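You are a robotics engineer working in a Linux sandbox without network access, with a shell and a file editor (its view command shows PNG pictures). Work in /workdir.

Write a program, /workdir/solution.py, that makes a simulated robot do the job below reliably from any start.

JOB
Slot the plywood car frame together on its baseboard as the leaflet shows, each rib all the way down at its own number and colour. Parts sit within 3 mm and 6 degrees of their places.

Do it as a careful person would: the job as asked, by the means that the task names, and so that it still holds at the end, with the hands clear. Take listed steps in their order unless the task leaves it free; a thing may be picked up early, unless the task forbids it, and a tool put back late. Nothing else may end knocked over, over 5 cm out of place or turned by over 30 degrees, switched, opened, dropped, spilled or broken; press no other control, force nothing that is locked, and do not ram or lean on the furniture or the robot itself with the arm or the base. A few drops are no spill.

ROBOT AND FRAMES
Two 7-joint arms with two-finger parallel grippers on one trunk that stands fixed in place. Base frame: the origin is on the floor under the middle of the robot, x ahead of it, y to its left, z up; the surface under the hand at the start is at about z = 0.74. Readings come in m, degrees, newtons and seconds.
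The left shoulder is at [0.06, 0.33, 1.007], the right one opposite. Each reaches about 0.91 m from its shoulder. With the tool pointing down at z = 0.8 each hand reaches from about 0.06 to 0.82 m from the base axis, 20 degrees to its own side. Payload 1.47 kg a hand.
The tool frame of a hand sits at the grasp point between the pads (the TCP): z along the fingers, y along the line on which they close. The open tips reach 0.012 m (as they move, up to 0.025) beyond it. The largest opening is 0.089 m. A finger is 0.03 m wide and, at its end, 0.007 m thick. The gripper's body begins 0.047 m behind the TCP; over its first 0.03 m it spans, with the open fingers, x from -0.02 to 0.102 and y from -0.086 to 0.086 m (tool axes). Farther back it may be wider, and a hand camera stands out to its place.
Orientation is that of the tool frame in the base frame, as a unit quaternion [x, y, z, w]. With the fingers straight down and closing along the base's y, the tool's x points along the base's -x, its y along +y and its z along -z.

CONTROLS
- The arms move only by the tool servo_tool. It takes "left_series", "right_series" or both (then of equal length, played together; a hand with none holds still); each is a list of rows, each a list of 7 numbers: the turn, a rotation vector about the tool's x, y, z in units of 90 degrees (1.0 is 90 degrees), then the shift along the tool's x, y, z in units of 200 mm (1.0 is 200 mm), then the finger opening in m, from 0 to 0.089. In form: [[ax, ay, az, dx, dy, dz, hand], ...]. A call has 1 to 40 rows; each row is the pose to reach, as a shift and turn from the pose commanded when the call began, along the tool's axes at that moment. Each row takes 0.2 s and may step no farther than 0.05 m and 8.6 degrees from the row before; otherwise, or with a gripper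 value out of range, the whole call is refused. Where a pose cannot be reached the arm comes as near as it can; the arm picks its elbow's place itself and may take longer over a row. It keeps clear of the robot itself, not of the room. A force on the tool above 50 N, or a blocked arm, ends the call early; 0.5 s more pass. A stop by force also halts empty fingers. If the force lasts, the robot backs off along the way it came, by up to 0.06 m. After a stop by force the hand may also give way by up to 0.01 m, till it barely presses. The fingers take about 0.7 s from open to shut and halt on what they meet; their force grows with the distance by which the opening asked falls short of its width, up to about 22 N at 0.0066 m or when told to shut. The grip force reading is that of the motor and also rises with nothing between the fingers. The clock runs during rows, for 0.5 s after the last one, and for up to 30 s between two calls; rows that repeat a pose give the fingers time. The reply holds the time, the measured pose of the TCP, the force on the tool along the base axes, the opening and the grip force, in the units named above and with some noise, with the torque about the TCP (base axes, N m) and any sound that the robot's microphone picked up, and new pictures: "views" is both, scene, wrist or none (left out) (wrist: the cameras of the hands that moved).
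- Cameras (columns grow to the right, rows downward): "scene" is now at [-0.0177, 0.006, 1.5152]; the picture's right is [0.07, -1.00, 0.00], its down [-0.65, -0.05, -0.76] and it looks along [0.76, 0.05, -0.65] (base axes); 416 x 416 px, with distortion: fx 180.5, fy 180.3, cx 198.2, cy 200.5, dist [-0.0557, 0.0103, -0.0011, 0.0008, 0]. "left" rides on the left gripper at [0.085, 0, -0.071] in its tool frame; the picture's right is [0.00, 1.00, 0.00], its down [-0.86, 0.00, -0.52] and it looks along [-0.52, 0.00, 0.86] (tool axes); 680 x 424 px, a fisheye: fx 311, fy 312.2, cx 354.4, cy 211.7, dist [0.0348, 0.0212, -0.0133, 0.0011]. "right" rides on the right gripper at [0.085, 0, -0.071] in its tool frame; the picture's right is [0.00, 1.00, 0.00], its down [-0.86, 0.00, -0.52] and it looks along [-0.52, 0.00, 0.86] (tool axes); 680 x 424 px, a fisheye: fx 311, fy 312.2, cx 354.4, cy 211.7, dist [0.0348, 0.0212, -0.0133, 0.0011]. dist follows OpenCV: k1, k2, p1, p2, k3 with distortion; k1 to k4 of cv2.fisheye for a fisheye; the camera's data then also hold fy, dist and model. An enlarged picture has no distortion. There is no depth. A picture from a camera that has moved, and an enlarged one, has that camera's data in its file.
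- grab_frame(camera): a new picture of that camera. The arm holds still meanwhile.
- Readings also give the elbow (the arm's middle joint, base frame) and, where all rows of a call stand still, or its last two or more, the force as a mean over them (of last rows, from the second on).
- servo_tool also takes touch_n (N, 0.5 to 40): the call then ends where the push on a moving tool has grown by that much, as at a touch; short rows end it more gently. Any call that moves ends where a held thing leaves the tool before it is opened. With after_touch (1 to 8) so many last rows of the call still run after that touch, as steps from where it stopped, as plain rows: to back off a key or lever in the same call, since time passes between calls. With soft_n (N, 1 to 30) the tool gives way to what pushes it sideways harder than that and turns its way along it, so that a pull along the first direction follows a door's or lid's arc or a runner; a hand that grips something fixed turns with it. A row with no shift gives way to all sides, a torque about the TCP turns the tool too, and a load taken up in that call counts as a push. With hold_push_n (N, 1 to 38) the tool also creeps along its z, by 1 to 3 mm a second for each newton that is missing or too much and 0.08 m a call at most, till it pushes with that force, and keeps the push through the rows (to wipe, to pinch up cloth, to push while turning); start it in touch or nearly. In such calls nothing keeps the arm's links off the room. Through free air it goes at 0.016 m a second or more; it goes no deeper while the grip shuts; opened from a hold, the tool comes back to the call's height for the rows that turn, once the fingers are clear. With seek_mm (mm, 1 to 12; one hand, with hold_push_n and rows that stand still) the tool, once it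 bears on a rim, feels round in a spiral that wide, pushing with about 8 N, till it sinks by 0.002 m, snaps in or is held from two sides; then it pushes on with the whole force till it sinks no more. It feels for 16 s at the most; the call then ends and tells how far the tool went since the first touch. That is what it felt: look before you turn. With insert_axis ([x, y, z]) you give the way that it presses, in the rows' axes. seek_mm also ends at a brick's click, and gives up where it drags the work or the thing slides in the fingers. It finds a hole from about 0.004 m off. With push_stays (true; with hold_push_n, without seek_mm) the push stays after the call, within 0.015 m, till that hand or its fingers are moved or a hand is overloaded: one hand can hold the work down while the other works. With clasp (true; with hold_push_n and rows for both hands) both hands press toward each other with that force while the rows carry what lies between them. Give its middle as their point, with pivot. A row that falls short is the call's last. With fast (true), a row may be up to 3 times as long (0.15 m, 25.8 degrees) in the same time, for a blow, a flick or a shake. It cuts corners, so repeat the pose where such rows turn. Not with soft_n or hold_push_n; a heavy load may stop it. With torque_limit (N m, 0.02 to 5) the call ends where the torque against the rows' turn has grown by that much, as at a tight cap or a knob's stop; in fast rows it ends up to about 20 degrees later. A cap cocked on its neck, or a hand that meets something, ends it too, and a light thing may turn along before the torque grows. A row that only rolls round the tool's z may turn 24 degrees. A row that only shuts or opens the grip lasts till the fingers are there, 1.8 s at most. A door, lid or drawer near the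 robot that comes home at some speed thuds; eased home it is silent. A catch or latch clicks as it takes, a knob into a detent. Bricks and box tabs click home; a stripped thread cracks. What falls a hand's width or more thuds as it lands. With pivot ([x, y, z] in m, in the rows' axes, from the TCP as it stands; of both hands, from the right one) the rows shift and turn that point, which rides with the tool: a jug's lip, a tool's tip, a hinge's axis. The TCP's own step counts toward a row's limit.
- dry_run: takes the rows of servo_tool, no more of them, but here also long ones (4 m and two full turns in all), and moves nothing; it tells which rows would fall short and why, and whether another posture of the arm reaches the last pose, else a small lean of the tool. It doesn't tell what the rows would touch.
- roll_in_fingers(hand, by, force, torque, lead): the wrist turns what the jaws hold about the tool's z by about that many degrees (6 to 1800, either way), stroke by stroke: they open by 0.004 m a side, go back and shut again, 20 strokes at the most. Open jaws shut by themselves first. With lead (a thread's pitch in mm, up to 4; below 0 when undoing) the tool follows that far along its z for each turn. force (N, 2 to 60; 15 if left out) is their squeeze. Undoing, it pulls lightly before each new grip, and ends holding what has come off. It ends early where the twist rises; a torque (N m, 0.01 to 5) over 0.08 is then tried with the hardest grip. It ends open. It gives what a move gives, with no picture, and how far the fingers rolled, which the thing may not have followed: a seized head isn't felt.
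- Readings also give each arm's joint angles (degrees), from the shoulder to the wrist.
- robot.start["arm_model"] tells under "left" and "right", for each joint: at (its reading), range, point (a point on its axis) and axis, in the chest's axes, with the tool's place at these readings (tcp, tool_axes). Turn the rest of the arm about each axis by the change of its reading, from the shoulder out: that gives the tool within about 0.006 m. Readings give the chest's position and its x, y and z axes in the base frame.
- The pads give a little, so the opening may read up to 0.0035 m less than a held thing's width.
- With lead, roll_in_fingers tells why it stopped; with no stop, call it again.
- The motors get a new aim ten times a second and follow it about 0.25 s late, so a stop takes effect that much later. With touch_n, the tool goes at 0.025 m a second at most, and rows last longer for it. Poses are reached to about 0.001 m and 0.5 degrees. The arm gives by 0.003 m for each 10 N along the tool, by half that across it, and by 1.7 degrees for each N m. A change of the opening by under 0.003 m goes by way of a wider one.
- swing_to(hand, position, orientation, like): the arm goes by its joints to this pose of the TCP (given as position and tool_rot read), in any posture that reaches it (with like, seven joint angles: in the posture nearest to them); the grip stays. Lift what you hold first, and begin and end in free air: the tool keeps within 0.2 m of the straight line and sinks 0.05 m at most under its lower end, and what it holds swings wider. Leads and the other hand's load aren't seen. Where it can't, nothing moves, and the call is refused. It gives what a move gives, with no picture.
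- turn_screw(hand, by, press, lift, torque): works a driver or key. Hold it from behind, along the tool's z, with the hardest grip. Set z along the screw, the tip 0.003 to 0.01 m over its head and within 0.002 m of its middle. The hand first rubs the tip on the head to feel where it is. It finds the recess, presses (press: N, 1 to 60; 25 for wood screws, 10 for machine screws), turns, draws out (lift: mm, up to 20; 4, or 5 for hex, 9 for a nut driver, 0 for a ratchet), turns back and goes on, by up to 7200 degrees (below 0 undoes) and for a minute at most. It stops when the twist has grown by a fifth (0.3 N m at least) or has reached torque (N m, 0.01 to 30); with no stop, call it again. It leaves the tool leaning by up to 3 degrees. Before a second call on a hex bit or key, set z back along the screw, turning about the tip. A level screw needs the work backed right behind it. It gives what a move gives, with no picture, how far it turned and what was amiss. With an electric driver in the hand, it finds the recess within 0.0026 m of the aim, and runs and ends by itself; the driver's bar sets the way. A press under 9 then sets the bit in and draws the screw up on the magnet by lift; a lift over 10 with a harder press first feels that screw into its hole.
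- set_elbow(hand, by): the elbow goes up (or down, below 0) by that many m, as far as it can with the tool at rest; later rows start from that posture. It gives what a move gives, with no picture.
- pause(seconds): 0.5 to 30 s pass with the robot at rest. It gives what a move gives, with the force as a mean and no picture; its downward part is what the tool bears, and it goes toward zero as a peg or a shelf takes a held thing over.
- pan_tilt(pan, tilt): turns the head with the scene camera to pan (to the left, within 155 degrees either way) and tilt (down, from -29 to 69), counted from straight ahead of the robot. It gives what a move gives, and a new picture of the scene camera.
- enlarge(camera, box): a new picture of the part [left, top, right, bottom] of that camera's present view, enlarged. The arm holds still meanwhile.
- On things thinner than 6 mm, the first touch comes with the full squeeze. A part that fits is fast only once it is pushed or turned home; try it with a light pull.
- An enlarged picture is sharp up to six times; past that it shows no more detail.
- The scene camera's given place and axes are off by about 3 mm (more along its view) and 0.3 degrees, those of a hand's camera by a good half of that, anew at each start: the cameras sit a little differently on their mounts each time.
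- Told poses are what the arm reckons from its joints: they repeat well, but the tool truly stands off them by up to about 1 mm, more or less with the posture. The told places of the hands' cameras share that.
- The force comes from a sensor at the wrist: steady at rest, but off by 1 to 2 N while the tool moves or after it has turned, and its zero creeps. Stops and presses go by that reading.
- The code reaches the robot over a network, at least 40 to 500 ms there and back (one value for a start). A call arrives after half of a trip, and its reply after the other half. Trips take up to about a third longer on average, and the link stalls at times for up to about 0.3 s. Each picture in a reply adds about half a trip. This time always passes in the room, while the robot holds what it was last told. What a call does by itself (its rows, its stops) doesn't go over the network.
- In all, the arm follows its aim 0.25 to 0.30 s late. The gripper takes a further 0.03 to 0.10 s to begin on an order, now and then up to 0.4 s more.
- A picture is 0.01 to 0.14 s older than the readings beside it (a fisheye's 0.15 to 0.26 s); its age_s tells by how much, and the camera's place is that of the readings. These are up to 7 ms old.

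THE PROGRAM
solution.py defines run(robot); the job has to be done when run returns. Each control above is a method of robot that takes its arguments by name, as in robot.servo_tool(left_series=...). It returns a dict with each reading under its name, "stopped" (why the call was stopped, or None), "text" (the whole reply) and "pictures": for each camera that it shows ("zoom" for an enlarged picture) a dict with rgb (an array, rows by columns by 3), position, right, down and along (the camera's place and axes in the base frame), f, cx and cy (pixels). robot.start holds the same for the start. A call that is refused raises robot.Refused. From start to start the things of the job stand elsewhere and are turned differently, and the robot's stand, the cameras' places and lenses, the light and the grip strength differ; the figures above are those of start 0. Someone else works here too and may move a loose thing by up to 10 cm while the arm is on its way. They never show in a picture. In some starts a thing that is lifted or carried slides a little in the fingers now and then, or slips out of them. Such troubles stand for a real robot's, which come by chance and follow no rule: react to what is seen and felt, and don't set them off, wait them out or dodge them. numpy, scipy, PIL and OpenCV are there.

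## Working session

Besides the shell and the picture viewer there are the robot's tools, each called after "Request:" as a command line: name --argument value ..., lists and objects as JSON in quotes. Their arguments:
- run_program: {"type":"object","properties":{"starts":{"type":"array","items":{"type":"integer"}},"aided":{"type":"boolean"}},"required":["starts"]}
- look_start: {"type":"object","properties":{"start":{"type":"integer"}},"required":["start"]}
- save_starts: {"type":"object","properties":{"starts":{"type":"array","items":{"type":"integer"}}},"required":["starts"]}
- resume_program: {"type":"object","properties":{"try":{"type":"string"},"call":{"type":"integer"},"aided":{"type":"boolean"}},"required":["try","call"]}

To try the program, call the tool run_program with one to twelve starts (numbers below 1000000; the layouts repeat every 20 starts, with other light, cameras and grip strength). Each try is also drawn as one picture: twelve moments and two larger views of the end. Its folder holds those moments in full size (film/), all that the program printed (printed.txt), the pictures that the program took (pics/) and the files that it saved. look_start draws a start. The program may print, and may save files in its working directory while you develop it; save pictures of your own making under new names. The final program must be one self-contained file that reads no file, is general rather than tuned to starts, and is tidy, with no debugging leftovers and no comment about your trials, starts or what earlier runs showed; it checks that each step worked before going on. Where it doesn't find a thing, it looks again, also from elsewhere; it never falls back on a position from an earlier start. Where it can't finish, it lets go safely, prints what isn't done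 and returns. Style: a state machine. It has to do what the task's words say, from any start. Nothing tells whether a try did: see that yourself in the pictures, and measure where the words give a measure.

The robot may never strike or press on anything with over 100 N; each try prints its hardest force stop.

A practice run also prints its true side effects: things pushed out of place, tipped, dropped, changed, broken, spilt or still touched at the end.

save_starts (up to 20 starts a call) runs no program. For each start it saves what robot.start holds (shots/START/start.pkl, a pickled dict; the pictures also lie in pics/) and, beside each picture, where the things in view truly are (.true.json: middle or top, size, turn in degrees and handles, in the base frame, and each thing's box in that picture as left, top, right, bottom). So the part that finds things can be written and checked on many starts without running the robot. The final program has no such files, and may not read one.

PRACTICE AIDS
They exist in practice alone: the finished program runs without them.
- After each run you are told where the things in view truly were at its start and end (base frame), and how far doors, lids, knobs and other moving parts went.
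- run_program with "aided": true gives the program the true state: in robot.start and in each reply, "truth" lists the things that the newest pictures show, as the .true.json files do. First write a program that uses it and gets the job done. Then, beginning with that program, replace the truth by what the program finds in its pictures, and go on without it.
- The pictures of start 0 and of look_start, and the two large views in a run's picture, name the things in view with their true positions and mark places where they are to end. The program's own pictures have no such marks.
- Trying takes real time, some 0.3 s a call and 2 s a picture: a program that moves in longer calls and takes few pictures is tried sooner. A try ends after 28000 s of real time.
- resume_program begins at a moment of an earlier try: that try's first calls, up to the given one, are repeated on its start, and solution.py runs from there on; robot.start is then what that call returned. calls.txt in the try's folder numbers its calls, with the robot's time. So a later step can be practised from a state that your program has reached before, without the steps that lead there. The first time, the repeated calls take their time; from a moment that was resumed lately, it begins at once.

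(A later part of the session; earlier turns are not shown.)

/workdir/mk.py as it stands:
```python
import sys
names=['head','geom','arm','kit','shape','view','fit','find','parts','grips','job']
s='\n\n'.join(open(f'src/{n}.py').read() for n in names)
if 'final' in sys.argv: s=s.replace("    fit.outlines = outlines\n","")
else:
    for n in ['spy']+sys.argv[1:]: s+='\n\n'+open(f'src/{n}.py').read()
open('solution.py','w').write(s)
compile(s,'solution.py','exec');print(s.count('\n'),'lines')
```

```bash
cd /workdir && cat src/grips.py src/parts.py
```

```text
# ---------------------------------------------------------------- choosing a grip

class Grip:
    """A way to hold a part.

    tool is the tool's pose in the part's frame, width the part's width between the pads and depth how far the
    fingers reach over it. entry is the tool's pose when the fingers begin to close from the opening.
    """

    def __init__(self, tool, width, depth):
        self.tool = self.entry = tool
        self.width, self.depth, self.is_scoop = width, depth, False
        self.opening = min(8 * MM + 1.16 * width, OPEN_WIDE)

    def scooping(self, angle):
        """This grip, entered with the tool tipped about the part's edge, so that one finger gets under that edge."""
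        if not angle:
            return self
        grip, side = copy.copy(self), np.sign(angle)
        edge = pose((0.0, side * PLY / 2, fingertip(PLY) - self.depth))
        grip.is_scoop = True
        grip.opening = (PLY + self.depth * abs(math.sin(angle))) / math.cos(angle) + 2 * SCOOP_GAP
        grip.entry = (self.tool @ edge @ pose(turn=-angle * ALONG) @ inv(edge)
                      @ pose(ACROSS * side * (PLY / 2 + SCOOP_GAP - grip.opening / 2)))
        return grip


def face_grips(shape, bearing_deg, offset, yaw_deg, lean_deg=0.0):
    """Grips on the faces, the deepest first, from that side of the shape (0 is its crown) and off its middle."""
    frame = pose(shape.middle, ACROSS * math.radians(bearing_deg))
    skin = apply(inv(frame), shape.skin)
    top = skin[np.abs(skin[:, 0] - offset) < (13 * MM if bearing_deg else 8 * MM), 2]
    if not len(top):
        return []
    touching = top.max() + fingertip(PLY)
    return [Grip(frame @ pointing_down((offset, 0.0, touching - depth), yaw_deg, lean_deg), PLY, depth)
            for depth in np.arange(29.5, 5.0, -1.0) * MM]


@lru_cache
def pinches(shape):
    """The places where the pads can clamp a shape by its rim, the surest first: (middle, way across, width)."""
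    facets = [(spread(a, b, MM), normal) for a, b, _, normal in shape.sides()]
    points = np.vstack([points for points, _ in facets])
    normals = np.vstack([np.tile(normal, (len(points), 1)) for points, normal in facets])
    found = []
    for angle, shift in product(np.radians(np.arange(-90, 90, 5)), np.arange(-0.12, 0.12, 4 * MM)):
        way, side = pose(turn=ACROSS * angle)[:3, :3].T[[2, 0]]
        under = np.abs((points - shape.middle) @ side - shift) < 16 * MM
        heights = (points[under] - shape.middle) @ way
        if not under.any() or not 40 * MM < np.ptp(heights) < OPEN_WIDE - 8 * MM:
            continue
        high, low = heights > heights.max() - 0.4 * MM, heights < heights.min() + 0.4 * MM
        lines = unit(points[under][high, None] - points[under][low])
        square = np.minimum((lines * normals[under][high, None]).sum(2), -(lines * normals[under][low]).sum(2))
        slant = math.degrees(math.acos(min(square.max(), 1.0)))
        if slant < STEEPEST_PINCH:
            middle = shape.middle + side * shift + way * (heights.max() + heights.min()) / 2
            found.append((slant + 200 * abs(shift) + 500 * np.ptp(heights), middle, way, np.ptp(heights)))
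    return [pinch[1:] for pinch in sorted(found, key=lambda pinch: pinch[0])]


def rim_grips(shape, up):
    """Grips across the rim of a shape that lies on a face. Each is a list, the deepest first."""
    down = -ACROSS * np.sign(up[1])
    for (middle, way, width), sense in product(pinches(shape), (1, -1)):
        tool = pose(middle)
        tool[:3, :3] = np.column_stack([np.cross(sense * way, down), sense * way, down])
        yield [Grip(tool @ pose(UP * (depth - PLY / 2 - fingertip(width))), width, depth)
               for depth in np.arange(14, 3, -1) * MM]


# How a part goes from one hand to the other: its pose in mid-air, the arm that takes it, and that arm's grip.
Relay = namedtuple("Relay", "meeting taker grip")

# How a part is taken: by which arm, from which pose and in which grip; the relay if it has to change hands,
# and whether it has to be stood in its holder first.
Plan = namedtuple("Plan", "arm place grip relay via_holder", defaults=(None, False))

# Which way a part is pushed, how far, and its pose after that.
Slide = namedtuple("Slide", "way distance place")


class Planner:
    """Finds out how a part can get from where it is to its seat."""

    def __init__(self, job):
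        self.part, self.board, self.mid_air, self.failed = job.part, job.board, job.mid_air, job.failed
        self.arms = job.arms_by_side(self.part.pose[1, 3])
        self.obstacles = [body for body in job.bodies if body is not self.part] + job.holders + [job.mat]
        self.resting = [arm.bodies_at(job.rest(arm), arm.opening) for arm in self.arms]
        self.seat = self.board.pose @ self.part.seat

    def plan(self, last_resort):
        """The best plan, or None. It keeps the part the same way round if it can."""
        routes = [(self.to_seat, SURE)]
        if last_resort:
            routes += [(self.to_holder, SURE), (self.to_seat, DOUBTFUL), (self.to_holder, DOUBTFUL)]
        plans = (route(place, approach) for route, approaches in routes
                 for approach, place in product(approaches, self.part.ways_round(self.board)))
        return next(filter(None, plans), None)

    def to_seat(self, place, approach):
        """A plan that seats the part, or None: best with one hand on its crown, at worst with a change of hands."""
        if approach.scoop is None:
            return self.relayed(place, approach)
        for arm in self.arms:
            for grip in self.crown_grips(arm, range(-30, 51, 5), approach, place):
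                return Plan(arm, place, grip)
        return self.direct(place, approach, self.seat) or self.relayed(place, approach)

    def to_holder(self, place, approach):
        """A plan that stands the part in its holder, where it can be taken in a better grip, or None."""
        if approach.scoop is None or self.part.home is None:
            return None
        plan = self.direct(place, approach, self.part.home)
        return plan and plan._replace(via_holder=True)

    def direct(self, place, approach, goal):
        """A plan in which one hand takes the part and sets it down at the goal, or None."""
        for grip in self.takes(place, approach, goal):
            for arm in self.arms:
                if all(self.reaches(arm, tool, grip, 0.0) for tool in (place @ grip.entry, goal @ grip.tool)):
                    return Plan(arm, place, grip)
        return None

    def relayed(self, place, approach):
        """A plan in which one hand takes the part and passes it on, or None."""
        for given in self.takes(place, approach):
            hand = hand_at(given.tool, given.opening)
            for giver, taker in (self.arms, self.arms[::-1]):
                if not self.reaches(giver, place @ given.entry, given, 0.0):
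                    continue
                for taken in self.takeovers[taker]:
                    if apart(hand, hand_at(taken.tool, OPEN_TO_TAKE_OVER), 6 * MM):
                        meeting = self.meeting(giver, given.tool, taker, taken.tool)
                        if meeting is not None:
                            return Plan(giver, place, given, Relay(meeting, taker, taken))
        return None

    def shove(self, before):
        """How closed fingers can push the part into the open: (arm, the tool's first pose, its last), or None.

        Pushing it back against the way before comes last.
        """
        ways = [level(0.0, 0.0, 0.0, yaw_of(self.part.pose) + quarter * math.pi / 2)[:3, 0] for quarter in range(4)]
        for back in (False, True):
            slides = [slide for way in ways if (way @ before < -0.5) == back for slide in self.slides(way)]
            freeing = (slide for slide in sorted(slides, key=lambda slide: abs(slide.distance - 52 * MM))
                       if self.is_free(slide.place))
            for way, distance, _ in chain(freeing, sorted(slides, key=lambda slide: -slide.distance)):
                for start in self.pushers(way, distance):
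                    end = moved(start, way * (distance + SHOVE_RUN_UP))
                    for arm in self.arms:
                        if self.gets_down(arm, start) and self.gets_down(arm, end):
                            return arm, start, end
        return None

    def gets_down(self, arm, tool):
        """Whether the closed hand can come from over everything to that tool pose, on a slant if it has to."""
        low = raised(tool, SHOVE_DROP)
        return (self.gets_to(arm, tool, low) and self.gets_to(arm, high := arm.overhead(tool))
                and all(self.has_room(between(low, high, share), 0.0, MM) for share in (0.2, 0.4, 0.7)))

    def slides(self, way):
        """The places to which the part has room to slide that way. One that lies on a slope rides up it."""
        place = self.part.pose
        normal = place[:3, 1]
        rise = max(-way @ normal / normal[2], 0.0) if abs(normal[2]) > 0.8 else 0.0
        for distance in np.arange(10, 81, 10) * MM:
            after = moved(place, (way + UP * rise) * distance)
            if self.overlap(after) > self.overlap(place) + 3:
                return
            if distance > 25 * MM and self.stray(after) < self.stray(place) + 10 * MM:
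                yield Slide(way, distance, after)

    def is_free(self, place):
        """Whether an arm could take the part from that place in a sure grip, with depth to spare."""
        return any(self.reaches(arm, place @ grip.entry, grip, 0.0) for approach in SURE
                   for grip in self.takes(place, approach._replace(depth=approach.depth + 2 * MM)) for arm in self.arms)

    def overlap(self, place):
        """With how many points the part at that place and the things round it reach into one another."""
        part = Body(self.part.shape, raised(place, 2 * MM))
        return sum((part.distance(other.skin) < -MM).sum() + (other.distance(part.skin) < -MM).sum()
                   for other in self.obstacles)

    def stray(self, place):
        """How far the part at that place is outside the area in which the hands work at ease."""
        off = apply(place, self.part.shape.middle) - self.board.pose[:3, 3] - ALONG * 0.05
        return np.maximum(np.abs(off[:2]) - (0.09, 0.41), 0.0).sum()

    def pushers(self, way, distance):
        """The tool poses from which closed fingers have room to push the part that way; the lowest first."""
        part = self.part
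        frame = level(*apply(part.pose, part.shape.middle)[:2], 0.0, math.atan2(way[1], way[0]))
        skin = apply(inv(frame), part.skin)
        tips = max(part.lowest(part.pose), TABLE_TOP) + np.arange(1, 45, 3.6) * MM
        sides = sorted(np.arange(-24, 25, 2) * MM, key=abs)
        for tip, lean, side, yaw in product(tips, np.radians([0, 30]), sides, (90, -90, 0, 180)):
            along, across = np.array((7, 15) if yaw % 180 else (15, 7)) * MM  # half the fingertips' size
            ahead = skin[(np.abs(skin[:, 1] - side) < across - 3 * MM) & (skin[:, 2] > tip + 3 * MM), 0]
            if len(ahead) > 8:
                start = (frame @ pose((ahead.min() - along - SHOVE_RUN_UP, side, tip + along * math.sin(lean)),
                                      -lean * ACROSS) @ pointing_down(UP * fingertip(0.0), yaw))
                path = [moved(start, way * run) for run in np.linspace(distance + SHOVE_RUN_UP, 0.0, 10)]
                path += [raised(end, SHOVE_DROP * share) for end in (path[0], start) for share in (0.3, 0.6, 1.0)]
                if (not self.tried_in_vain(start) and apart(hand_at(start, 0.0), [part], 2 * MM)
                        and all(self.has_room(tool, 0.0, MM) for tool in path)):
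                    yield start

    @cached_property
    def takeovers(self):
        return {arm: list(self.crown_grips(arm, range(-20, 41, 10), Approach(0, 9 * MM))) for arm in self.arms}

    def crown_grips(self, arm, leans, approach, place=None):
        """The grips on the crown in which the arm can seat the part, and take it from the place if one is given.

        The most central and upright come first.
        """
        yaw = 0 if self.seat[:3, 0] @ (self.seat[:3, 3] - arm.shoulder) > 0 else 180
        choices = product(np.array([0, 12, -12, 24, -24, 32, -32]) * MM, leans, SPARE_REACH)
        grips = {}
        for offset, lean, spare in sorted(choices, key=lambda c: abs(c[1]) + (2 * abs(c[0]) - 0.8 * c[2]) / MM):
            if (offset, lean) not in grips:
                grips[offset, lean] = self.deepest(
                    face_grips(self.part.shape, 0, offset, yaw, lean), approach, place, self.seat)
            grip = grips[offset, lean]
            if (grip is not None and self.reaches(arm, self.seat @ grip.tool, grip, spare)
                    and (place is None or self.reaches(arm, place @ grip.entry, grip, spare))):
                grips[offset, lean] = None
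                yield grip

    def takes(self, place, approach, goal=None):
        """The grips, on its faces or on its rim, that have room with the part at that place and at the goal."""
        shape, up = self.part.shape, place[2, :3]
        if approach.scoop is None:
            choices = rim_grips(shape, up) if abs(up[1]) > 0.7 else ()
        else:
            sides = product(range(-165, 181, 15), np.array([0, 15, -15, 30, -30, 45, -45, 55, -55]) * MM, (0, 180))
            choices = sorted(filter(None, (face_grips(shape, *side) for side in sides)), key=lambda grips: (
                200 * np.linalg.norm(grips[0].tool[:3, 3] - shape.middle) + 10 * up @ grips[0].tool[:3, 2]))
        return filter(None, (self.deepest(grips, approach, place, goal) for grips in choices))

    def deepest(self, grips, approach, place, goal):
        """The first of the grips that has room at the place and at the goal, if the shallowest has."""
        def usable(grip):
            return (goal is None or self.can_set_down(goal, grip)) and (place is None or self.can_enter(place, grip))

        grips = [grip for grip in grips if approach.depth <= grip.depth]
        if grips and approach.scoop:
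            angle = math.copysign(math.radians(approach.scoop), -(place @ grips[0].tool)[2, 1])
            grips = [grip.scooping(angle) for grip in grips if grip.depth < DEEPEST_SCOOP]
            if math.degrees(math.acos(abs((place @ grips[0].entry)[2, 1]))) > approach.slope:
                return None
        return next(filter(usable, grips)) if grips and usable(grips[-1]) else None

    def can_set_down(self, goal, grip):
        """Whether the hand has room to set the part down there and let go of it, with its camera looking down."""
        tool = goal @ grip.tool
        lean = math.degrees(math.atan2(tool[2, 0], -tool[2, 2]))
        return SEATING_LEANS[0] < lean < SEATING_LEANS[1] and self.has_room(tool, OPEN_TO_RELEASE - MM)

    def can_enter(self, place, grip):
        """Whether the hand has room to come to the part at that place and to close, in a way not tried in vain."""
        tool = place @ grip.entry
        return (tool[2, 2] < -math.cos(math.radians(MOST_TILT)) and not self.tried_in_vain(tool)
                and all(self.has_room(backed_off(tool, back * MM), grip.opening) for back in (0, 20, 45))
                and (grip.width == PLY or self.has_room(tool, grip.width))
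                and apart(hand_at(tool, grip.opening), [Body(self.part.shape, place)], MM))

    def tried_in_vain(self, tool):
        return sum(np.less(gap(tool, tried), (20 * MM, 20)).all() for tried in self.failed) > 1

    def has_room(self, tool, opening, margin=2 * MM):
        wrist, hand = tool[:3, 3] - 0.25 * tool[:3, 2], hand_at(tool, opening)
        return (wrist[0] < self.board.pose[0, 3] + WRIST_ROOM
                and all(body.skin[:, 2].min() > TABLE_TOP - 0.6 * MM for body in hand)
                and apart(hand, self.obstacles, margin))

    def reaches(self, arm, tool, grip, spare):
        return self.gets_to(arm, tool, arm.farther(self.part.over_all(tool, grip), spare), backed_off(tool, 0.05))

    def gets_to(self, arm, *tools):
        """Whether the arm reaches the tool poses, clear of the other arm at rest."""
        other = self.resting[arm is self.arms[0]]
        return all(bodies and apart(bodies, other, 25 * MM) for bodies in (arm.bodies_at(tool, PLY) for tool in tools))

    def showing(self, arm, grip, head):
        """The tool pose in mid-air at which that view shows most of the held part's face."""
        choices = []
        for nearer, yaw in product((0.0, 0.07, 0.14), np.radians([0, 45, -45, 70, -70, 90, -90])):
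            tool = pose(self.mid_air - ALONG * nearer, UP * yaw) @ placed(self.seat @ grip.tool, np.zeros(3))
            if self.gets_to(arm, tool):
                seen = head.sees(apply(tool @ inv(grip.tool), self.part.shape.skin), arm.bodies_at(tool, PLY)).mean()
                choices.append((seen * abs(unit(head.pose[:3, 3] - tool[:3, 3]) @ tool[:3, 1]) - nearer, tool))
        if not choices:
            raise Trouble(f"the {self.part.name} cannot be shown to the head")
        return max(choices, key=lambda choice: choice[0])[1]

    def meeting(self, giver, given, taker, taken):
        """A pose of the part in mid-air that both tools reach, each from its own side, or None."""
        across = unit(taken[:3, 2] - given[:3, 2]) * giver.outward
        up = -taken[:3, 2] - given[:3, 2] + 0.01 * given[:3, 0]
        along = unit(np.cross(across, up))
        square = np.eye(4)
        square[:3, :3] = along, across, np.cross(along, across)
        square = square @ pose(-(given[:3, 3] + taken[:3, 3]) / 2)
        for nearer, yaw, pitch in product((0.0, 0.07), np.radians([0, 25, -25, 50, -50]), np.radians([0, -25, 25])):
            place = pose(self.mid_air - ALONG * nearer, UP * yaw) @ pose(turn=ACROSS * pitch) @ square
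            ours, theirs = ([arm.bodies_at(backed_off(place @ tool, back), OPEN_TO_TAKE_OVER) for back in (0.0, 0.1)]
                            for arm, tool in ((giver, given), (taker, taken)))
            if all(ours + theirs) and all(apart(ours[a], theirs[b], 5 * MM) for a, b in ((0, 0), (0, 1), (1, 0))):
                return place
        return None
# ---------------------------------------------------------------- parts

class Part(Body):
    """A piece of the frame.

    seat is its pose on the baseboard. Coming down, it meets its slots at the height entry over that, and it can
    catch on an edge down to the height catch. turns are the turns that leave it the same, flips those that are hard
    to tell by its colours, and holders the places along it where it stands between blocks.
    """

    def __init__(self, name, shape, seat, entry):
        super().__init__(shape)
        self.name, self.seat, self.entry = name, seat, entry
        self.home = None  # where it last stood on the mat

    def ways_round(self, board):
        """The poses that put the part where it is, the one nearest to its seat's bearing first."""
        seat = board.pose @ self.seat
        return sorted((self.pose @ turn for turn in self.turns), key=lambda place: gap(place, seat)[1])

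    def is_seated(self, board):
        distance, angle = gap(self.ways_round(board)[0], board.pose @ self.seat)
        return distance < 2.2 * MM and angle < 5.0

    def lowest(self, place):
        return apply(place, self.shape.skin)[:, 2].min()

    def over_all(self, tool, grip):
        """The tool pose, raised or lowered so that the hand and the part in that grip pass over everything."""
        return raised(tool, CARRY_HEIGHT - min(self.lowest(tool @ inv(grip.tool)), tool[2, 3] - 30 * MM))


class Profile(Part):
    catch, turns, holders = GROOVE_DEPTH, (np.eye(4),), (-110 * MM, 110 * MM)
    flips = (np.eye(4), HALF_TURN, *(pose(UP * 0.09, axis * math.pi) for axis in (ALONG, ACROSS)))

    def __init__(self, name, groove):
        super().__init__(f"{name} side profile", plywood(profile_outline(), 5 * MM),
                         level(groove, 0.0, -GROOVE_DEPTH, -math.pi / 2), GROOVE_DEPTH)


class Rib(Part):
    catch, turns, holders = 16.5 * MM, (np.eye(4), HALF_TURN), (0.0,)
    flips = (np.eye(4),)

    def __init__(self, colour, station):
        mouth = max(z for x, z in profile_outline() if abs(x + station) < PLY)
        super().__init__(f"{colour} rib", plywood(rib_outline(colour), 3 * MM, colour), level(0.0, station, 0.0),
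                         mouth - GROOVE_DEPTH)


class Seated(Body):
    """A part that is in its place, and so moves with the baseboard."""

    def __init__(self, part, board):
        self.part, self.board = part, board
        super().__init__(part.shape, board.pose @ part.seat)

    @property
    def pose(self):
        return self.board.pose @ self.on_board

    @pose.setter
    def pose(self, place):
        self.on_board = inv(self.board.pose) @ place

    def offset(self, point):
        """How far that point of it is from where it belongs, along the baseboard's axes."""
        return apply(self.on_board, point) - apply(self.part.seat, point)


def kit_parts():
    """The parts in the leaflet's order."""
    return [Profile("first", -GROOVE_X), Profile("second", GROOVE_X), *map(Rib, COLOURS, STATIONS)]
```

```bash
cd /workdir && sed -n 1,300p src/job.py
```

```text
# ---------------------------------------------------------------- the job

class Job:
    """The state machine. Each state is a method that returns the next state."""

    def __init__(self, robot):
        self.robot = robot
        self.arms = [Arm(robot, "left"), Arm(robot, "right")]
        self.head = robot.start["pictures"]["scene"]
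        self.head_camera = Camera(self.head)
        self.board = Body(baseboard())
        self.holders = []
        self.todo, self.done = kit_parts(), []
        self.grip = self.relay = self.taken_from = None
        self.holding = self.via_holder = False
        self.failed = []  # tool poses at which the part in work could not be taken
        self.found_in = []  # the views in which it was last found
        self.shoved = np.zeros(3)  # the way that it was last pushed
        self.tries = 0  # for the part in work
        self.misses = 0  # at seating it
        self.shoves = 0

    def run(self):
        state = self.survey
        while state is not None:
            try:
                state = state()
            except (Trouble, self.robot.Refused) as trouble:
                print(f"Trouble: {trouble}.")
                state = self.recover
            except Stuck as reason:
                self.give_up(reason)
                state = None

    # ------------------------------------------------------------ states

    def survey(self):
        """Finds the baseboard, checks the cameras' mounts against it, and finds the parts."""
        pictures = self.robot.start["pictures"]
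        views = [View(pictures[arm.side], arm.camera) for arm in self.arms] + [View(self.head, self.head_camera)]
        if (self.tries or not self.find_board(views)) and not self.find_board(self.look_everywhere()):
            raise Stuck("the baseboard was not found")
        for arm in self.arms:
            arm.kinematics.middle = self.board.pose[1, 3]
            self.park(arm)
        views = []
        for arm in self.arms:
            views += self.calibrate(arm)
        likely = []
        for part in self.todo:  # rough poses of all come first, since the parts hide one another
            poses = standing_poses(part.shape, MAT_TOP, views)
            likely.append(guesses(part, poses, views, self.bodies, (6, 2, 0), (0, 0, 2)))
            part.pose = next(iter(likely[-1]), None)
        for part, poses in zip(self.todo, likely):
            if not find(part, poses, views, self.bodies, (2, 1, 0.5), (0.1, 0.1, 0.6)):
                part.pose = None
        first, second = self.todo[:2]
        if first.pose is not None and second.pose is not None and first.pose[1, 3] < second.pose[1, 3]:
            first.pose, second.pose = second.pose, first.pose
        view = self.look_from_head(0.45)
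        fit([view], self.bodies, [Loose(view.camera, (3, 3, 4), 0.3)], self.bodies, (10, 8, 6, 4, 3, 2))
        self.head_camera = view.camera
        for part in (part for part in self.todo if part.pose is not None):
            part.home = part.pose
            self.holders += [Body(block(*HOLDER_MM), part.pose @ pose(ALONG * x)) for x in part.holders]
        return self.locate

    def locate(self):
        """Measures the next part from beside it and from over it."""
        part = self.part
        self.count_try()
        if part.pose is None:
            return self.search
        arm = self.plan_grasp()
        if arm is None:
            return self.shove
        self.failed.append(part.pose @ self.grip.entry)
        over = self.over(self.failed[-1])
        views, self.found_in = self.found_in, []
        for place in (self.beside(over), over):
            arm.travel(place, self.grip.opening)
            views.append(self.look(arm))
        self.failed.pop()
        expected, sunk = part.pose, MAT_TOP - part.lowest(part.pose)
        if abs(sunk) < 5 * MM and part.pose[2, 2] > 0.99:
            poses = level(*expected[:2, 3], MAT_TOP, yaw_of(expected)), raised(expected, sunk)
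            share = settle_best(part, poses, views[-2:], self.bodies, (3, 3, 0.1), (3, 0.4, 1.5))
            part.home = part.pose if share > GOOD_FIT else part.home
        else:
            share = fit(views, [part], [Loose(part, 4, 4, part.shape.middle)], self.bodies, FAR)[0]
        if share < GOOD_FIT or wrong_colour(part, views, self.bodies):
            part.pose = expected
            return self.search
        return self.verify if part.is_seated(self.board) else self.grasp

    def search(self):
        """Looks for a part that was moved or has fallen: first where it last was, then everywhere."""
        part = self.part
        for views in self.ever_wider_looks():
            if self.find_part(part, views):
                self.found_in = views
                self.measure_neighbours(views)
                return self.locate
        raise Stuck(f"the {part.name} was not found")

    def shove(self):
        """Pushes a part that no hand can get at into the open."""
        shove = Planner(self).shove(self.shoved)
        if shove is None and self.shoves >= MOST_SHOVES:
            raise Stuck(f"no hand can get at the {self.part.name}")
        if shove is None:
            self.shoves = MOST_SHOVES
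            return self.locate
        self.shoves += 1
        arm, start, end = shove
        self.failed.append(start)
        self.take_turn(arm).travel(arm.overhead(start), 0.0)
        if not arm.feel([(raised(start, SHOVE_DROP), FEEL_STRIDE), (start, FEEL_STRIDE)], LIGHT_TOUCH):
            arm.feel([(end, FEEL_STRIDE)], FIRM_TOUCH)
            self.shoved = unit(end[:3, 3] - start[:3, 3])
            arm.move(between(arm.aim, start, 0.1), stride=LIFT_STRIDE)
        up = at_height(arm.aim, max(arm.aim[2, 3], start[2, 3] + SHOVE_DROP))
        arm.move(up, arm.overhead(up), stride=LIFT_STRIDE)
        return self.search

    def grasp(self):
        part, arm = self.part, self.arm
        if self.plan_grasp() is not arm:
            return self.locate
        self.failed.append(part.pose @ self.grip.entry)
        arm.travel(self.over(self.failed[-1]), self.grip.opening)
        self.take(arm, self.grip)
        self.holding, self.taken_from = True, part.pose
        if self.relay is None:
            self.failed.pop()
        return self.straighten if part.is_seated(self.board) else self.lift

    def lift(self):
        """Draws the part out and lifts it straight up."""
        out = backed_off(self.arm.aim, 14 * MM)
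        self.arm.move(out, raised(self.part.over_all(out, self.grip), -LIFT_SLACK), self.carrying(out),
                      stride=LIFT_STRIDE)
        self.check_held()
        return self.inspect if self.grip.is_scoop and self.relay is None else self.carry

    def inspect(self):
        """Shows the held part's face to the head, to measure how it sits in the fingers."""
        self.convey(Planner(self).showing(self.arm, self.grip, View(self.head, self.head_camera)))
        self.measure_aloft([self.arm])
        return self.carry

    def carry(self):
        if self.via_holder:
            return self.put_back
        if self.relay is not None:
            self.convey(self.relay.meeting @ self.grip.tool)
            return self.hand_over
        self.convey(self.carrying(self.seated_tool()))
        return self.align

    def hand_over(self):
        """Passes the part to the other hand, which takes it by its crown."""
        giver = self.arm
        meeting, taker, grip = self.relay
        self.check_held()
        try:
            taker.move(taker.within_reach(at_height(taker.aim, MID_AIR_HEIGHT)), opening=OPEN_TO_TAKE_OVER)
            taker.swing(backed_off(meeting @ grip.tool, 0.1))
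            self.measure_aloft(self.arms)
            self.take(taker, grip)
            self.arm, self.grip, self.relay = taker, grip, None
        finally:
            self.idle.grip(OPEN_WIDE if self.idle is giver else OPEN_TO_TAKE_OVER)
            self.idle.move(backed_off(self.idle.aim, 0.1), stride=LIFT_STRIDE)
            self.park(self.idle)
        return self.carry

    def align(self):
        """Measures the held part against the frame and brings it over its slots."""
        part, arm = self.part, self.arm
        for _ in range(4):
            self.check_held()
            views = [self.look(arm), self.look_from_head()]
            if not self.measure_frame(views):
                return self.follow_board
            self.measure_held(views, (0,), (1.2, 0.6, 4), (0.1, 0.8, 0.1), NEAR)
            hover = self.entering_tool(part.entry + HOVER)
            distance, angle = gap(arm.pose, hover)
            arm.move(at_height(hover, max(hover[2, 3], arm.aim[2, 3])), hover, stride=LIFT_STRIDE)
            if distance < 6 * MM and angle < 1.5:
                return self.insert
        raise Trouble(f"the {part.name} did not come to rest over its slots")

    def follow_board(self):
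        """Finds the baseboard anew, with the part held high."""
        arm = self.arm
        self.count_try()
        views = [self.look_from_head(0.45)]
        high = self.carrying(arm.aim)
        for place in (high, self.beside(high)):
            arm.move(place, stride=CARRY_STRIDE)
            views.append(self.look(arm))
        if not self.find_board(views) and not self.find_board(views + [self.look(self.idle)]):
            raise Stuck("the baseboard was not found again")
        self.park(self.idle)
        return self.carry

    def insert(self):
        """Pushes the part down till it bears on something; if that is too early, draws it out again."""
        part, arm = self.part, self.arm
        home, hover = self.seated_tool(), arm.aim
        stops = self.entering_tool(0.75 * part.catch), home, raised(home, -6 * MM)
        arm.feel([(stop, PUSH_STRIDE) for stop in stops], PUSHES[self.misses][0])
        self.check_held()
        if arm.pose[2, 3] - home[2, 3] < 0.55 * part.catch:
            return self.release
        arm.move(hover, stride=LIFT_STRIDE)
        raise Trouble(f"the {part.name} did not go into its slots")

    def straighten(self):
        """Shifts the seated rib along itself, which draws the side profiles upright."""
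        arm = self.arm
        for _ in range(5):
            if not self.measure_frame([self.look(arm)]) or abs(self.profile_offset()[0]) < MOST_LEAN / 3:
                break
            arm.feel([(moved(arm.aim, -0.5 * self.profile_offset()[0] * self.board.pose[:3, 0]), PUSH_STRIDE)],
                     LIGHT_TOUCH)
        return self.release

    def release(self):
        self.let_go()
        self.part.pose = self.board.pose @ self.part.seat
        return self.verify

    def verify(self):
        """Looks whether the part is all the way down in its place, and the frame upright."""
        part, arm = self.part, self.arm
        arm.travel(self.beside(at_height(arm.aim, max(arm.aim[2, 3], LOOK_HEIGHT))))
        views = [self.look(arm), self.look_from_head()]
        if not self.measure_frame(views) or settle(part, views, self.bodies, (2, 2, 3), (2, 1.5, 1)) < GOOD_FIT:
            self.count_try()
            return self.search
        if not part.is_seated(self.board):
            self.misses = min(self.misses + 1, len(PUSHES) - 1)
            return self.locate
        if isinstance(part, Rib) and abs(self.profile_offset()[0]) > MOST_LEAN and self.tries < MOST_TRIES / 2:
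            self.count_try()
            return self.grasp
        print(f"The {part.name} is in its place.")
        self.done.append(Seated(self.todo.pop(0), self.board))
        self.tries, self.misses, self.shoves, self.failed, self.shoved = 0, 0, 0, [], np.zeros(3)
        return self.locate if self.todo else self.finish

    def recover(self):
        """After a step that failed: goes on with a part that is still held, or looks for it."""
        self.count_try()
        arm = self.arm
        if not self.holders or not self.todo:
            return self.survey if self.todo else self.finish
        arm.grip(arm.opening)
        if self.holding and not arm.is_empty:
            self.misses = (self.misses + 1) % len(PUSHES)
            if not self.misses:
                return self.put_back
            return self.inspect if self.relay is None else self.carry
        if self.holding:
            self.part.pose = at_height(arm.pose @ inv(self.grip.tool), MAT_TOP)
        self.let_go()
        return self.search

    def put_back(self):
        """Stands the held part in its holder, or lays it where it came from, so that it can be taken anew."""
        part, arm = self.part, self.arm
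        place = part.home if self.relay is None and part.home is not None else self.taken_from
        self.convey(self.carrying(place @ self.grip.tool))
        for shift in HOLDER_SEARCH:
            down = place @ pose(ACROSS * shift) @ self.grip.tool
            high = raised(part.over_all(down, self.grip), -LIFT_SLACK)
            arm.feel([(high, FEEL_STRIDE), (down, FEEL_STRIDE)], LIGHT_TOUCH)
            if arm.is_empty or arm.pose[2, 3] - down[2, 3] < 6 * MM:
                break
        self.let_go()
        part.pose = place
        return self.search

    def finish(self):
        for arm in self.arms:
            self.park(arm)
        print("The frame is complete.")

    def give_up(self, reason):
        """Puts a held part back where it came from, takes the hands away and tells what is left."""
        try:
            if self.holding and not self.arm.is_empty:
                self.put_back()
            for arm in self.arms if self.board.pose is not None else ():
                self.park(arm)
        except (Trouble, self.robot.Refused) as trouble:
            print(f"Trouble: {trouble}.")
```

```bash
cd /workdir && sed -n 300,570p src/job.py
```

```text
            print(f"Trouble: {trouble}.")
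        left = ", ".join(part.name for part in self.todo) or "nothing"
        print(f"Not finished, because {reason}. Not in place: {left}.")

    # ------------------------------------------------------------ bookkeeping

    @property
    def part(self):
        return self.todo[0]

    @property
    def idle(self):
        return self.arms[self.arm is self.arms[0]]

    @property
    def bodies(self):
        return [body for body in [self.board] + self.done + self.todo if body.pose is not None]

    @property
    def profiles(self):
        return [body for body in self.done if isinstance(body.part, Profile)]

    @property
    def middle(self):
        """The baseboard's middle, or the middle of the arms' reach while that is not known."""
        return (0.5, 0.0) if self.board.pose is None else self.board.pose[:2, 3]

    @property
    def mat(self):
        xs, ys = np.transpose([holder.pose[:2, 3] for holder in self.holders])
        return Body(block(*MAT_MM), level(np.median(xs), ys.mean(), MAT_TOP, yaw_of(self.board.pose)))

    @property
    def mid_air(self):
        x, y = self.middle
        return np.array([x + 0.1 - self.part.shape.high[0], y, MID_AIR_HEIGHT])

    def levelled_board(self):
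        return level(*self.board.pose[:2, 3], BOARD_TOP, yaw_of(self.board.pose))

    def profile_offset(self, height=HALF_PROFILE):
        return np.mean([profile.offset(UP * height) for profile in self.profiles], axis=0)

    def count_try(self):
        self.tries += 1
        if self.tries > MOST_TRIES:
            raise Stuck("too many tries have failed")

    def check_held(self):
        if self.arm.is_empty:
            raise Trouble(f"the {self.part.name} has slipped out of the fingers")

    # ------------------------------------------------------------ looking

    def look(self, arm):
        """A picture from that hand, once it has come to rest."""
        arm.read(self.robot.pause(seconds=0.5))
        picture = self.robot.grab_frame(camera=arm.side)["pictures"][arm.side]
        return View(picture, arm.camera, arm.hand() + self.arms[arm is self.arms[0]].bodies())

    def look_from_head(self, reach=0.27, middle=None):
        """An enlarged picture from the head that shows that much all round a point, or round the frame's middle."""
        whole = View(self.head, self.head_camera)
        if middle is None:
            middle = self.board.pose[:3, 3] + UP * 0.04
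        half = reach * self.head["f"] / np.linalg.norm(middle - whole.pose[:3, 3])
        u, v = np.clip(whole.project(middle[None])[0], half, np.array(whole.rgb.shape[1::-1]) - half)
        box = [int(side) for side in (u - half, v - half, u + half, v + half)]
        picture = self.robot.enlarge(camera="scene", box=box)["pictures"]["zoom"]
        return View(picture, copy.copy(self.head_camera), self.arms[0].bodies() + self.arms[1].bodies())

    def look_from(self, arm, x, y, yaw_deg):
        """A picture from over that place. The yaw is that of the left hand, and mirrored for the right."""
        arm.travel(arm.within_reach(pointing_down((x, y, SWING_HEIGHT), yaw_deg * arm.outward)))
        return self.look(arm)

    def look_round(self, arm, middle, outlooks):
        """Pictures from the outlooks round that point."""
        self.take_turn(arm)
        return [self.look_from(arm, middle[0] + dx, middle[1] + dy * arm.outward, yaw) for dx, dy, yaw in outlooks]

    def look_everywhere(self):
        """Pictures of the whole table, from each hand in turn."""
        return [view for arm in self.arms for view in self.look_round(arm, self.middle, TABLE_OUTLOOKS)]

    def ever_wider_looks(self):
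        """Sets of pictures: from round the place where the part last was, from farther out, and of everything."""
        if self.part.pose is not None:
            place = self.part.pose[:2, 3]
            arm = self.arms_by_side(place[1])[0]
            near = self.look_round(arm, place, NEAR_OUTLOOKS)
            yield near
            yield near[:2] + self.look_round(arm, place, WIDE_OUTLOOKS)
        yield self.look_everywhere()

    def calibrate(self, arm):
        """Fits a hand camera's mount and white to the baseboard, seen from three sides. Returns the views."""
        views = self.look_round(arm, self.middle, BOARD_OUTLOOKS)
        self.park(arm)
        self.board.pose = self.levelled_board()
        loose = [Loose(self.board, (10, 10, 0.5), (0.05, 0.05, 2)), Loose(arm.camera, (1.8, 1.8, 2.8), 0.2)]
        if fit(views, [self.board], loose, [self.board], FAR)[0] < GOOD_FIT:
            raise Trouble("the baseboard is not where it was")
        points = apply(self.board.pose, [(x, station, 0.0) for x in (-0.055, 0.0, 0.06) for station in STATIONS])
        arm.camera.white = np.median(np.vstack([view.sample(view.project(points)[None])[0][view.sees(points, [])]
                                                for view in views]), axis=0)
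        return views

    def find_board(self, views):
        poses = standing_poses(self.board.shape, BOARD_TOP, views)
        poses = guesses(self.board, poses, views, self.done, (5, 5, 0), (0, 0, 2))
        return find(self.board, poses, views, self.done, (3, 3, 0.5), (0.1, 0.1, 1.1))

    def find_part(self, part, views):
        """Looks for the part in any pose."""
        views = [view.without([body for body in self.bodies[1:] if body is not part]) for view in views]
        shape, spreads = part.shape, ((3, 2.5, 2.5), (3, 3, 3), FAR)
        poses = np.vstack([guesses(part, poses, views, self.bodies, (25 * shape.high[0] / 0.3, 4, 4), (6, 6, 6), 3)
                           for poses in (standing_poses(shape, MAT_TOP, views), *fallen_poses(shape, views))])
        poses = np.vstack([poses @ flip for flip in part.flips])
        poses = unlike(shape, poses[np.argsort(-likeness(shape, poses, views))], 48)
        if not find(part, poses, views, self.bodies, *spreads):
            return False
        if isinstance(part, Profile):  # its slots also fit when it is taken to be one slot farther on
            poses = [part.pose @ flip @ pose(ALONG * x) for flip in part.flips[:2] for x in (0.0, PITCH, -PITCH)]
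            find(part, poses, views, self.bodies, *spreads)
        fit(views, [part], [Loose(part, 6, 6, shape.middle)], self.bodies, FAR)
        return True

    def measure_neighbours(self, views):
        """Corrects the parts that wait near the part in work, which it may have tipped or knocked over."""
        for other in self.todo[1:]:
            if other.pose is not None and other.distance(self.part.skin).min() < 0.06:
                poses = [other.pose @ pose(turn=ALONG * math.radians(tip)) for tip in (0, 4, -4, 8, -8)]
                if not find(other, poses, views, self.bodies, (1, 0.7, 0.3), (1, 0.3, 0.5)):
                    self.find_part(other, views)

    def measure_frame(self, views):
        """Corrects the baseboard and the profiles from a hand's view, and with them the place of the head's."""
        if self.holding:
            self.part.pose = self.arm.pose @ inv(self.grip.tool)
        expected = self.board.pose = self.levelled_board()
        if settle(self.board, views[:1], self.bodies, (2.5, 2.5, 0.4), (0.03, 0.03, 0.7)) < GOOD_FIT:
            self.board.pose = expected
            return False
        for profile in self.profiles:
            profile.on_board = profile.part.seat
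            settle(profile, views[:1], self.bodies, (0.8, 0.2, 0.4), (1.5, 0.03, 0.05), about_foot=True)
        for view in views[1:]:
            fit([view], [self.board] + self.done, [Loose(view.camera, 2, 0.15)], self.bodies)
        return True

    def measure_aloft(self, arms):
        """Corrects the grip on a part in mid-air, from the head and from those hands."""
        shape = self.part.shape
        middle = apply(self.arm.pose @ inv(self.grip.tool), shape.middle)
        views = [self.look(arm) for arm in arms] + [self.look_from_head(shape.high[0] + 0.06, middle)]
        spreads = ((3, 0.8, 3), (0.5, 3, 0.5)) if self.grip.width == PLY else ((3, 3, 3), (4, 4, 4))
        self.measure_held(views, (0, 8, -8, 16, -16, 28, -28, 42, -42), *spreads, FAR)

    def measure_held(self, views, swivels_deg, *spreads):
        """Corrects the grip from pictures of the held part, which may have swivelled that far between the pads."""
        part, arm = self.part, self.arm
        self.check_held()
        poses = [arm.pose @ pose(turn=ACROSS * swivel) @ inv(self.grip.tool) for swivel in np.radians(swivels_deg)]
        if settle_best(part, poses, views, self.bodies, *spreads) < GOOD_FIT:
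            raise Trouble(f"the {part.name} is not in the fingers as expected")
        self.grip.tool = inv(part.pose) @ arm.pose

    # ------------------------------------------------------------ moving

    def arms_by_side(self, y):
        return self.arms if y > self.board.pose[1, 3] else self.arms[::-1]

    def take_turn(self, arm):
        """Gives the work to that arm, with the other out of its way."""
        if arm is not self.arm:
            self.park(self.arm)
            self.arm = arm
        return arm

    def rest(self, arm):
        """Where the hand waits, out of the other's way."""
        x, y = self.middle
        return arm.within_reach(pointing_down((max(x - 0.02, 0.5), y + 0.35 * arm.outward, SWING_HEIGHT), 0))

    def park(self, arm):
        arm.travel(self.rest(arm))

    def over(self, tool):
        """The pose over everything from which the hand comes down to that tool pose."""
        return self.arm.overhead(backed_off(tool, 0.06))

    def beside(self, tool):
        """A pose from which the camera sees the face of a part that lies under that tool pose."""
        way = unit(tool[:3, 1] * (1.0, 1.0, 0.0))
        nearer = way * math.copysign(0.07, way @ (self.arm.shoulder - tool[:3, 3]))
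        for shift in (nearer, -nearer):
            with suppress(Trouble):
                return self.arm.within_reach(moved(tool, shift))
        return tool

    def carrying(self, tool):
        return self.arm.within_reach(self.part.over_all(tool, self.grip))

    def aloft(self, tool):
        """The tool pose, moved to where the held part has room to turn."""
        x, y = tool[:2, 3]
        return self.arm.within_reach(placed(tool, (min(x, self.mid_air[0]), y, MID_AIR_HEIGHT)))

    def seated_tool(self):
        """The tool's pose with the held part in its place. A rib follows the slots in the profiles."""
        shift = np.zeros(3)
        if isinstance(self.part, Rib):
            shift[1] = self.profile_offset()[1]
        return self.board.pose @ pose(shift) @ self.part.seat @ self.grip.tool

    def entering_tool(self, height):
        """The tool's pose with the held part that high over its place. A rib follows profiles that lean."""
        shift = PUSHES[self.misses][1]
        if isinstance(self.part, Rib):
            shift += self.profile_offset(SLOT_FLOOR)[0]
        return moved(self.seated_tool(), self.board.pose[:3, 0] * shift + UP * height)

    def convey(self, target):
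        """Takes the held part over everything to that tool pose; a wide turn is made in mid-air."""
        arm = self.arm
        up = arm.aim if arm.aim[2, 3] > self.part.over_all(arm.aim, self.grip)[2, 3] - MM else self.carrying(arm.aim)
        if gap(up, target)[1] > 40:
            arm.move(up, self.aloft(up), stride=CARRY_STRIDE)
            arm.swing(self.aloft(target))
            up = arm.aim
        arm.move(up, target, stride=CARRY_STRIDE)

    def take(self, arm, grip):
        """Comes down on the part and closes the fingers on it."""
        part = self.part
        tool = part.pose @ grip.entry
        touched = arm.feel([(backed_off(tool, 0.04), FEEL_STRIDE), (tool, FEEL_STRIDE)], LIGHT_TOUCH)
        if touched and gap(arm.pose, tool)[0] > max(3 * MM, grip.depth - 15 * MM):
            raise Trouble(f"the hand met something on its way to the {part.name}")
        arm.grip(0.0)
        widest = grip.opening - 3 * MM if grip.is_scoop else 2 * MM + 1.1 * grip.width
        if not 0.9 * grip.width - 2 * MM < arm.width < widest:
            raise Trouble(f"the fingers did not close on the {part.name}")
        off = inv(tool) @ arm.pose  # the pads draw the part into their middle, but don't shift it along them
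        grip.tool = grip.tool @ pose(off[:3, 3] * (1.0, 0.0, 1.0), turn_of(off) * ACROSS)

    def let_go(self):
        arm = self.arm
        arm.grip(max(arm.opening, OPEN_TO_RELEASE, self.grip.opening if self.grip else 0.0))
        self.holding = False
        if arm.aim[2, 3] < LOOK_HEIGHT:
            back = backed_off(arm.aim, 0.04)
            arm.move(back, at_height(back, max(back[2, 3], LOOK_HEIGHT)), stride=CARRY_STRIDE)

    def plan_grasp(self):
        """Chooses the arm and the grip for the part as it stands or lies. Returns the arm, or None."""
        plan = Planner(self).plan(last_resort=self.shoves >= MOST_SHOVES)
        if plan is None:
            return None
        arm, self.part.pose, self.grip, self.relay, self.via_holder = plan
        return self.take_turn(arm)


def run(robot):
    Job(robot).run()
```

```bash
cd /workdir && cat src/drop.py; cat mock1.py | head -60; python mk.py && timeout 500 python mock1.py 0 4 13 2>&1 | tail -20; tail -8 v/c1.txt
```

```text
DROP_PROFILES=0.35;DROP_RIBS=1.0;DIRECT_ONLY=False
def HOOK(job,spy):
    rng=np.random.default_rng(int(spy.start['pictures']['left']['rgb'].sum()))
    chosen={p.name for p in job.todo if rng.random()<(DROP_RIBS if isinstance(p,Rib) else DROP_PROFILES)};res=[];job.left=[]
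    lift0=job.lift
    def lift():
        p,arm=job.part,job.arm
        if p.name not in chosen or job.relay or job.tries>1: return lift0()
        chosen.discard(p.name);out=backed_off(arm.aim,.014);top=job.carrying(out)
        if rng.random()<.5:
            poses=arm.steps([(out,LIFT_STRIDE),(top,LIFT_STRIDE)]);k=int(rng.integers(5,len(poses)));poses=(poses+[poses[-1]]*3)[:k+3]
        else:
            arm.move(out,top,stride=LIFT_STRIDE);seat=job.board.pose@p.seat@job.grip.tool
            poses=arm.steps([(job.carrying(seat),CARRY_STRIDE)]);k=int(rng.integers(0,4));poses=(poses+[poses[-1]]*3)[:k+3]
        back=inv(arm.aim)
        rows=[[*(turn_of(back@q)/(math.pi/2)).tolist(),*((back@q)[:3,3]/.2).tolist(),0.0 if i<k else .012] for i,q in enumerate(poses)]
        r=spy.servo_tool(**{arm.side+'_series':rows});arm.read(r);arm.aim=arm.pose.copy();arm.opening=0.0;spy.pause(seconds=1)
        res.append(p.name[:3]);raise Trouble('DROPPED')
    lift.__name__='lift';job.lift=lift
    if DIRECT_ONLY: Planner.relayed=lambda *a:None;job.look_everywhere=lambda:(_ for _ in()).throw(Stuck('not found'))
    B=Job.bodies.fget;Job.bodies=property(lambda s:B(s)+[q for q in s.left if q.pose is not None])
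    O=Job.profile_offset;Job.profile_offset=lambda s,*a:O(s,*a) if s.profiles else np.zeros(3)
    def run():
        state=job.survey
        while state is not None:
            try: state=state()
            except (Trouble,spy.Refused) as t: print(f'Trouble: {t}.');state=job.recover
            except Stuck as t:
                print(f'SKIP {job.part.name}: {t}');res.append('X'+job.part.name[:3]+':'+str(t)[-22:][:9].strip())
                try:
                    if job.holding: job.put_back()
                except (Trouble,spy.Refused): job.holding=False
                job.left.append(job.todo.pop(0));job.tries=job.misses=job.shoves=0;job.failed=[];job.shoved=np.zeros(3);state=job.locate if job.todo else job.finish
        print('RESULT',*res)
    job.run=run
import pickle,numpy as np,importlib.util,os,sys,json,glob
from scipy.spatial.transform import Rotation as Ro
os.chdir('/tmp')
sp=importlib.util.spec_from_file_location('s','/workdir/solution.py');m=importlib.util.module_from_spec(sp);sp.loader.exec_module(m)
class R:
    replay=1
    class Refused(Exception):pass
    def __init__(s,st):
        s.start=st;s.r=dict(st);s.k={h:m.Kinematics(st,h) for h in('left','right')};s.t=0;s.n=0
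        s.p={h:m.pose(st[h+'_position'],Ro.from_quat(st[h+'_tool_rot']).as_rotvec()) for h in s.k}
    def put(s,h,p,check=True):
        s.p[h]=p;s.r[h+'_position']=p[:3,3];s.r[h+'_tool_rot']=Ro.from_matrix(p[:3,:3]).as_quat()
        m.ELBOW_ROOM=9;s.k[h].limits[3]=.3,3;q=s.k[h].inverse(p);m.ELBOW_ROOM=.51
        if q is None: print('   far',h,p[:3,3].round(3),s.n)
        else: s.r[h+'_joint angles']=np.degrees(q)
        d=np.linalg.norm((s.p['left']-s.p['right'])[:2,3])
        if d<.19: print('   close',round(d,3),s.n)
    def reply(s,stop=None): s.n+=1;s.r.update(stopped=stop,text='',clock=s.t);return dict(s.r,pictures={})
    def swing_to(s,hand,position,orientation,like): s.t+=3.5;s.put(hand,m.pose(position,Ro.from_quat(orientation).as_rotvec()));return s.reply()
    def servo_tool(s,**kw):
        for h in s.k:
            rows=kw.get(h+'_series')
            if rows is None: continue
            assert 1<=len(rows)<=40;p0=last=s.p[h]
            for k,r in enumerate(rows):
                p=p0@m.pose(np.array(r[3:6])*.2,np.array(r[:3])*np.pi/2);d,a=m.gap(p,last);assert d<=.05 and a<=8.6,(d,a);last=p;s.t+=.2
                if k%3==0 or k==len(rows)-1: s.put(h,p)
            s.r[h+'_grip_width']=max(.006,rows[-1][6])
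        s.t+=.5;return s.reply()
    def pause(s,seconds): s.t+=seconds;return s.reply()
    def grab_frame(s,camera): s.n+=1;return dict(pictures={camera:dict(s.start['pictures'][camera])},text='')
    def enlarge(s,camera,box): s.n+=1;assert min(box)>=0 and max(box)<=416;return dict(pictures={'zoom':dict(s.start['pictures']['scene'])},text='')
for n in map(int,sys.argv[1:]):
    st=pickle.load(open(f'/workdir/shots/{n}/start.pkl','rb'))
    c=[e for f in glob.glob(f'/workdir/shots/{n}/pics/*true.json') for e in json.load(open(f))['things'] if e['name']=='blue taped rib'][0]['centre'];bx,by=c[0]-.035,c[1]-.245
    Y=dict(zip(('first','second')+m.COLOURS,(.19,-.19,.29,-.335,-.245,.38,-.29,.245,-.38,.335)))
    def find(b,*a):
        n=getattr(b,'name','board').split()[0]
        b.pose=m.level(bx,by,.772) if n=='board' else m.level(bx+.153,by+Y[n],.752,-np.pi/2) if n in('first','second') else m.level(bx+.035,by+Y[n],.752);return True
    m.find=find;m.guesses=lambda b,*a:(find(b),[b.pose])[1];m.wrong_colour=lambda*a:False;m.standing_poses=lambda*a:None;m.settle=lambda*a,**k:1;m.fit=lambda*a:[1]
    m.print=lambda *a:None if 'in its' in a[0] else print(*a)
    r=R(st);m.run(r);print([l.split()[3:5]+l.split()[-3:] for l in open('/tmp/dev.txt') if 'grasp>' in l and 'lean=0' not in l]);print(n,round(bx,3),round(by,3),'t',round(r.t),'calls',r.n)
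2040 lines
The frame is complete.
[['second', 'r', 'z=[0.0', '0.6', '-0.8]'], ['red', 'l', 'z=[0.2', '-0.0', '-1.0]'], ['teal', 'r', 'z=[0.3', '-0.0', '-1.0]'], ['purple', 'r', 'z=[0.5', '-0.0', '-0.9]']]
0 0.6 0.105 t 348 calls 299
   far right [ 0.632 -0.291  0.919] 247
The frame is complete.
[['second', 'r', 'z=[0.0', '0.6', '-0.8]'], ['red', 'l', 'z=[0.3', '-0.0', '-1.0]'], ['yellow', 'r', 'z=[0.2', '-0.0', '-1.0]'], ['teal', 'r', 'z=[0.4', '-0.0', '-0.9]'], ['purple', 'r', 'z=[0.7', '0.0', '-0.7]']]
4 0.6 0.155 t 349 calls 299
The frame is complete.
[['second', 'r', 'z=[0.0', '0.5', '-0.9]'], ['red', 'l', 'z=[-0.3', '-0.0', '-1.0]'], ['teal', 'r', 'z=[0.3', '-0.0', '-1.0]'], ['purple', 'r', 'z=[0.6', '-0.0', '-0.8]']]
13 0.55 0.155 t 348 calls 299
1 037_start129:456 tea t 52 [  28 -194   12] l w6 d14 sc0 at[65, 80] z[-0.2, -0.8, -0.6] 1 s
1 037_start129:510 blu t 90 [ 34 287  -5] l w6 d10 sc40 at[-70, 72] z[0.5, -0.5, -0.6] RELAY 35 10 s
1 037_start130:325 gre t 64 [ 33 283   3] shove l [-55.   0.] free[True] 13 s
1 037_start130:392 tea t 41 [  23 -179   18] r w6 d20 sc0 at[55, 84] z[-0.0, -0.7, -0.8] 1 s
1 037_start130:446 blu t 62 [ 30 295   4] l w6 d16 sc15 at[-72, 60] z[0.5, -0.6, -0.6] RELAY 30 5 s
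1 037_start130:510 pur t 90 [  38 -296   -6] r w75 d4 sc0 at[-28, 38] z[-0.0, -0.0, -1.0] RELAY 90 11 s
1 037_start133:187 ora t 88 [  26 -338   -5] l w6 d10 sc40 at[-76, 8] z[0.7, -0.2, -0.6] RELAY 105 11 s
1 037_start133:402 tea t 41 [  27 -180   18] r w6 d20 sc0 at[55, 84] z[-0.0, -0.7, -0.8] 1 s
```

```bash
cd /workdir && pgrep -af t56; rm -rf src_038 && cp -r src src_038 && python mk.py drop && ls runs | tail -3 && cat sm.py
```

```text
2077 lines
037_start129
037_start130
037_start133
"""short summary of dev.txt: only the parts that needed more than a plain re-grasp. run starts..."""
import sys,re
for s in sys.argv[2:]:
    L=open(f'runs/{sys.argv[1]}_start{s}/dev.txt').read().split('\n');blocks=[];b=[]
    for l in L:
        if l.startswith('   ') and not l.startswith(('   ST','   SH','   RE')) or 'survey>' in l: continue
        b.append(l)
        if l.startswith('SKIP') or re.search(r'verify>(locate|finish)',l) and 'in its place' in b[-2]: blocks.append(b);b=[]
    blocks.append(b);plain=0;print('=====',s)
    for b in blocks:
        t='\n'.join(b);g=t.count('grasp>lift')+t.count('grasp>EXC')
        if g<=2 and not re.search('RELAY|shove|SKIP|STOP|sc=[1-9]',t) and t.count('Trouble')<=1 and b is not blocks[-1]: plain+='DROPPED' in t;continue
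        k=max([0]+[i+1 for i,l in enumerate(b) if 'DROPPED' in l][:1]);out=[]
        for l in b[k:]:
            if re.search('recover>search|release>verify|carry>align|lift>carry|^The|insert>release|^$|locate>grasp|>EXC',l) and 'grasp>EXC' not in l: continue
            l=re.sub(r' sh\[[^]]*\]','',l);l=re.sub(r' (board|prof)\[.*','',l);l=re.sub(r'^(\d+)-\d+ \d+s',r'\1',l);l=l.replace('Trouble: the','!');out.append(l[:105])
        N=int(__import__('os').environ.get('N',14));print('\n'.join(out[:N])+(f'\n  ...{len(out)-N}: '+out[-1] if len(out)>N else '')+'\n-')
    print('plain',plain)
```

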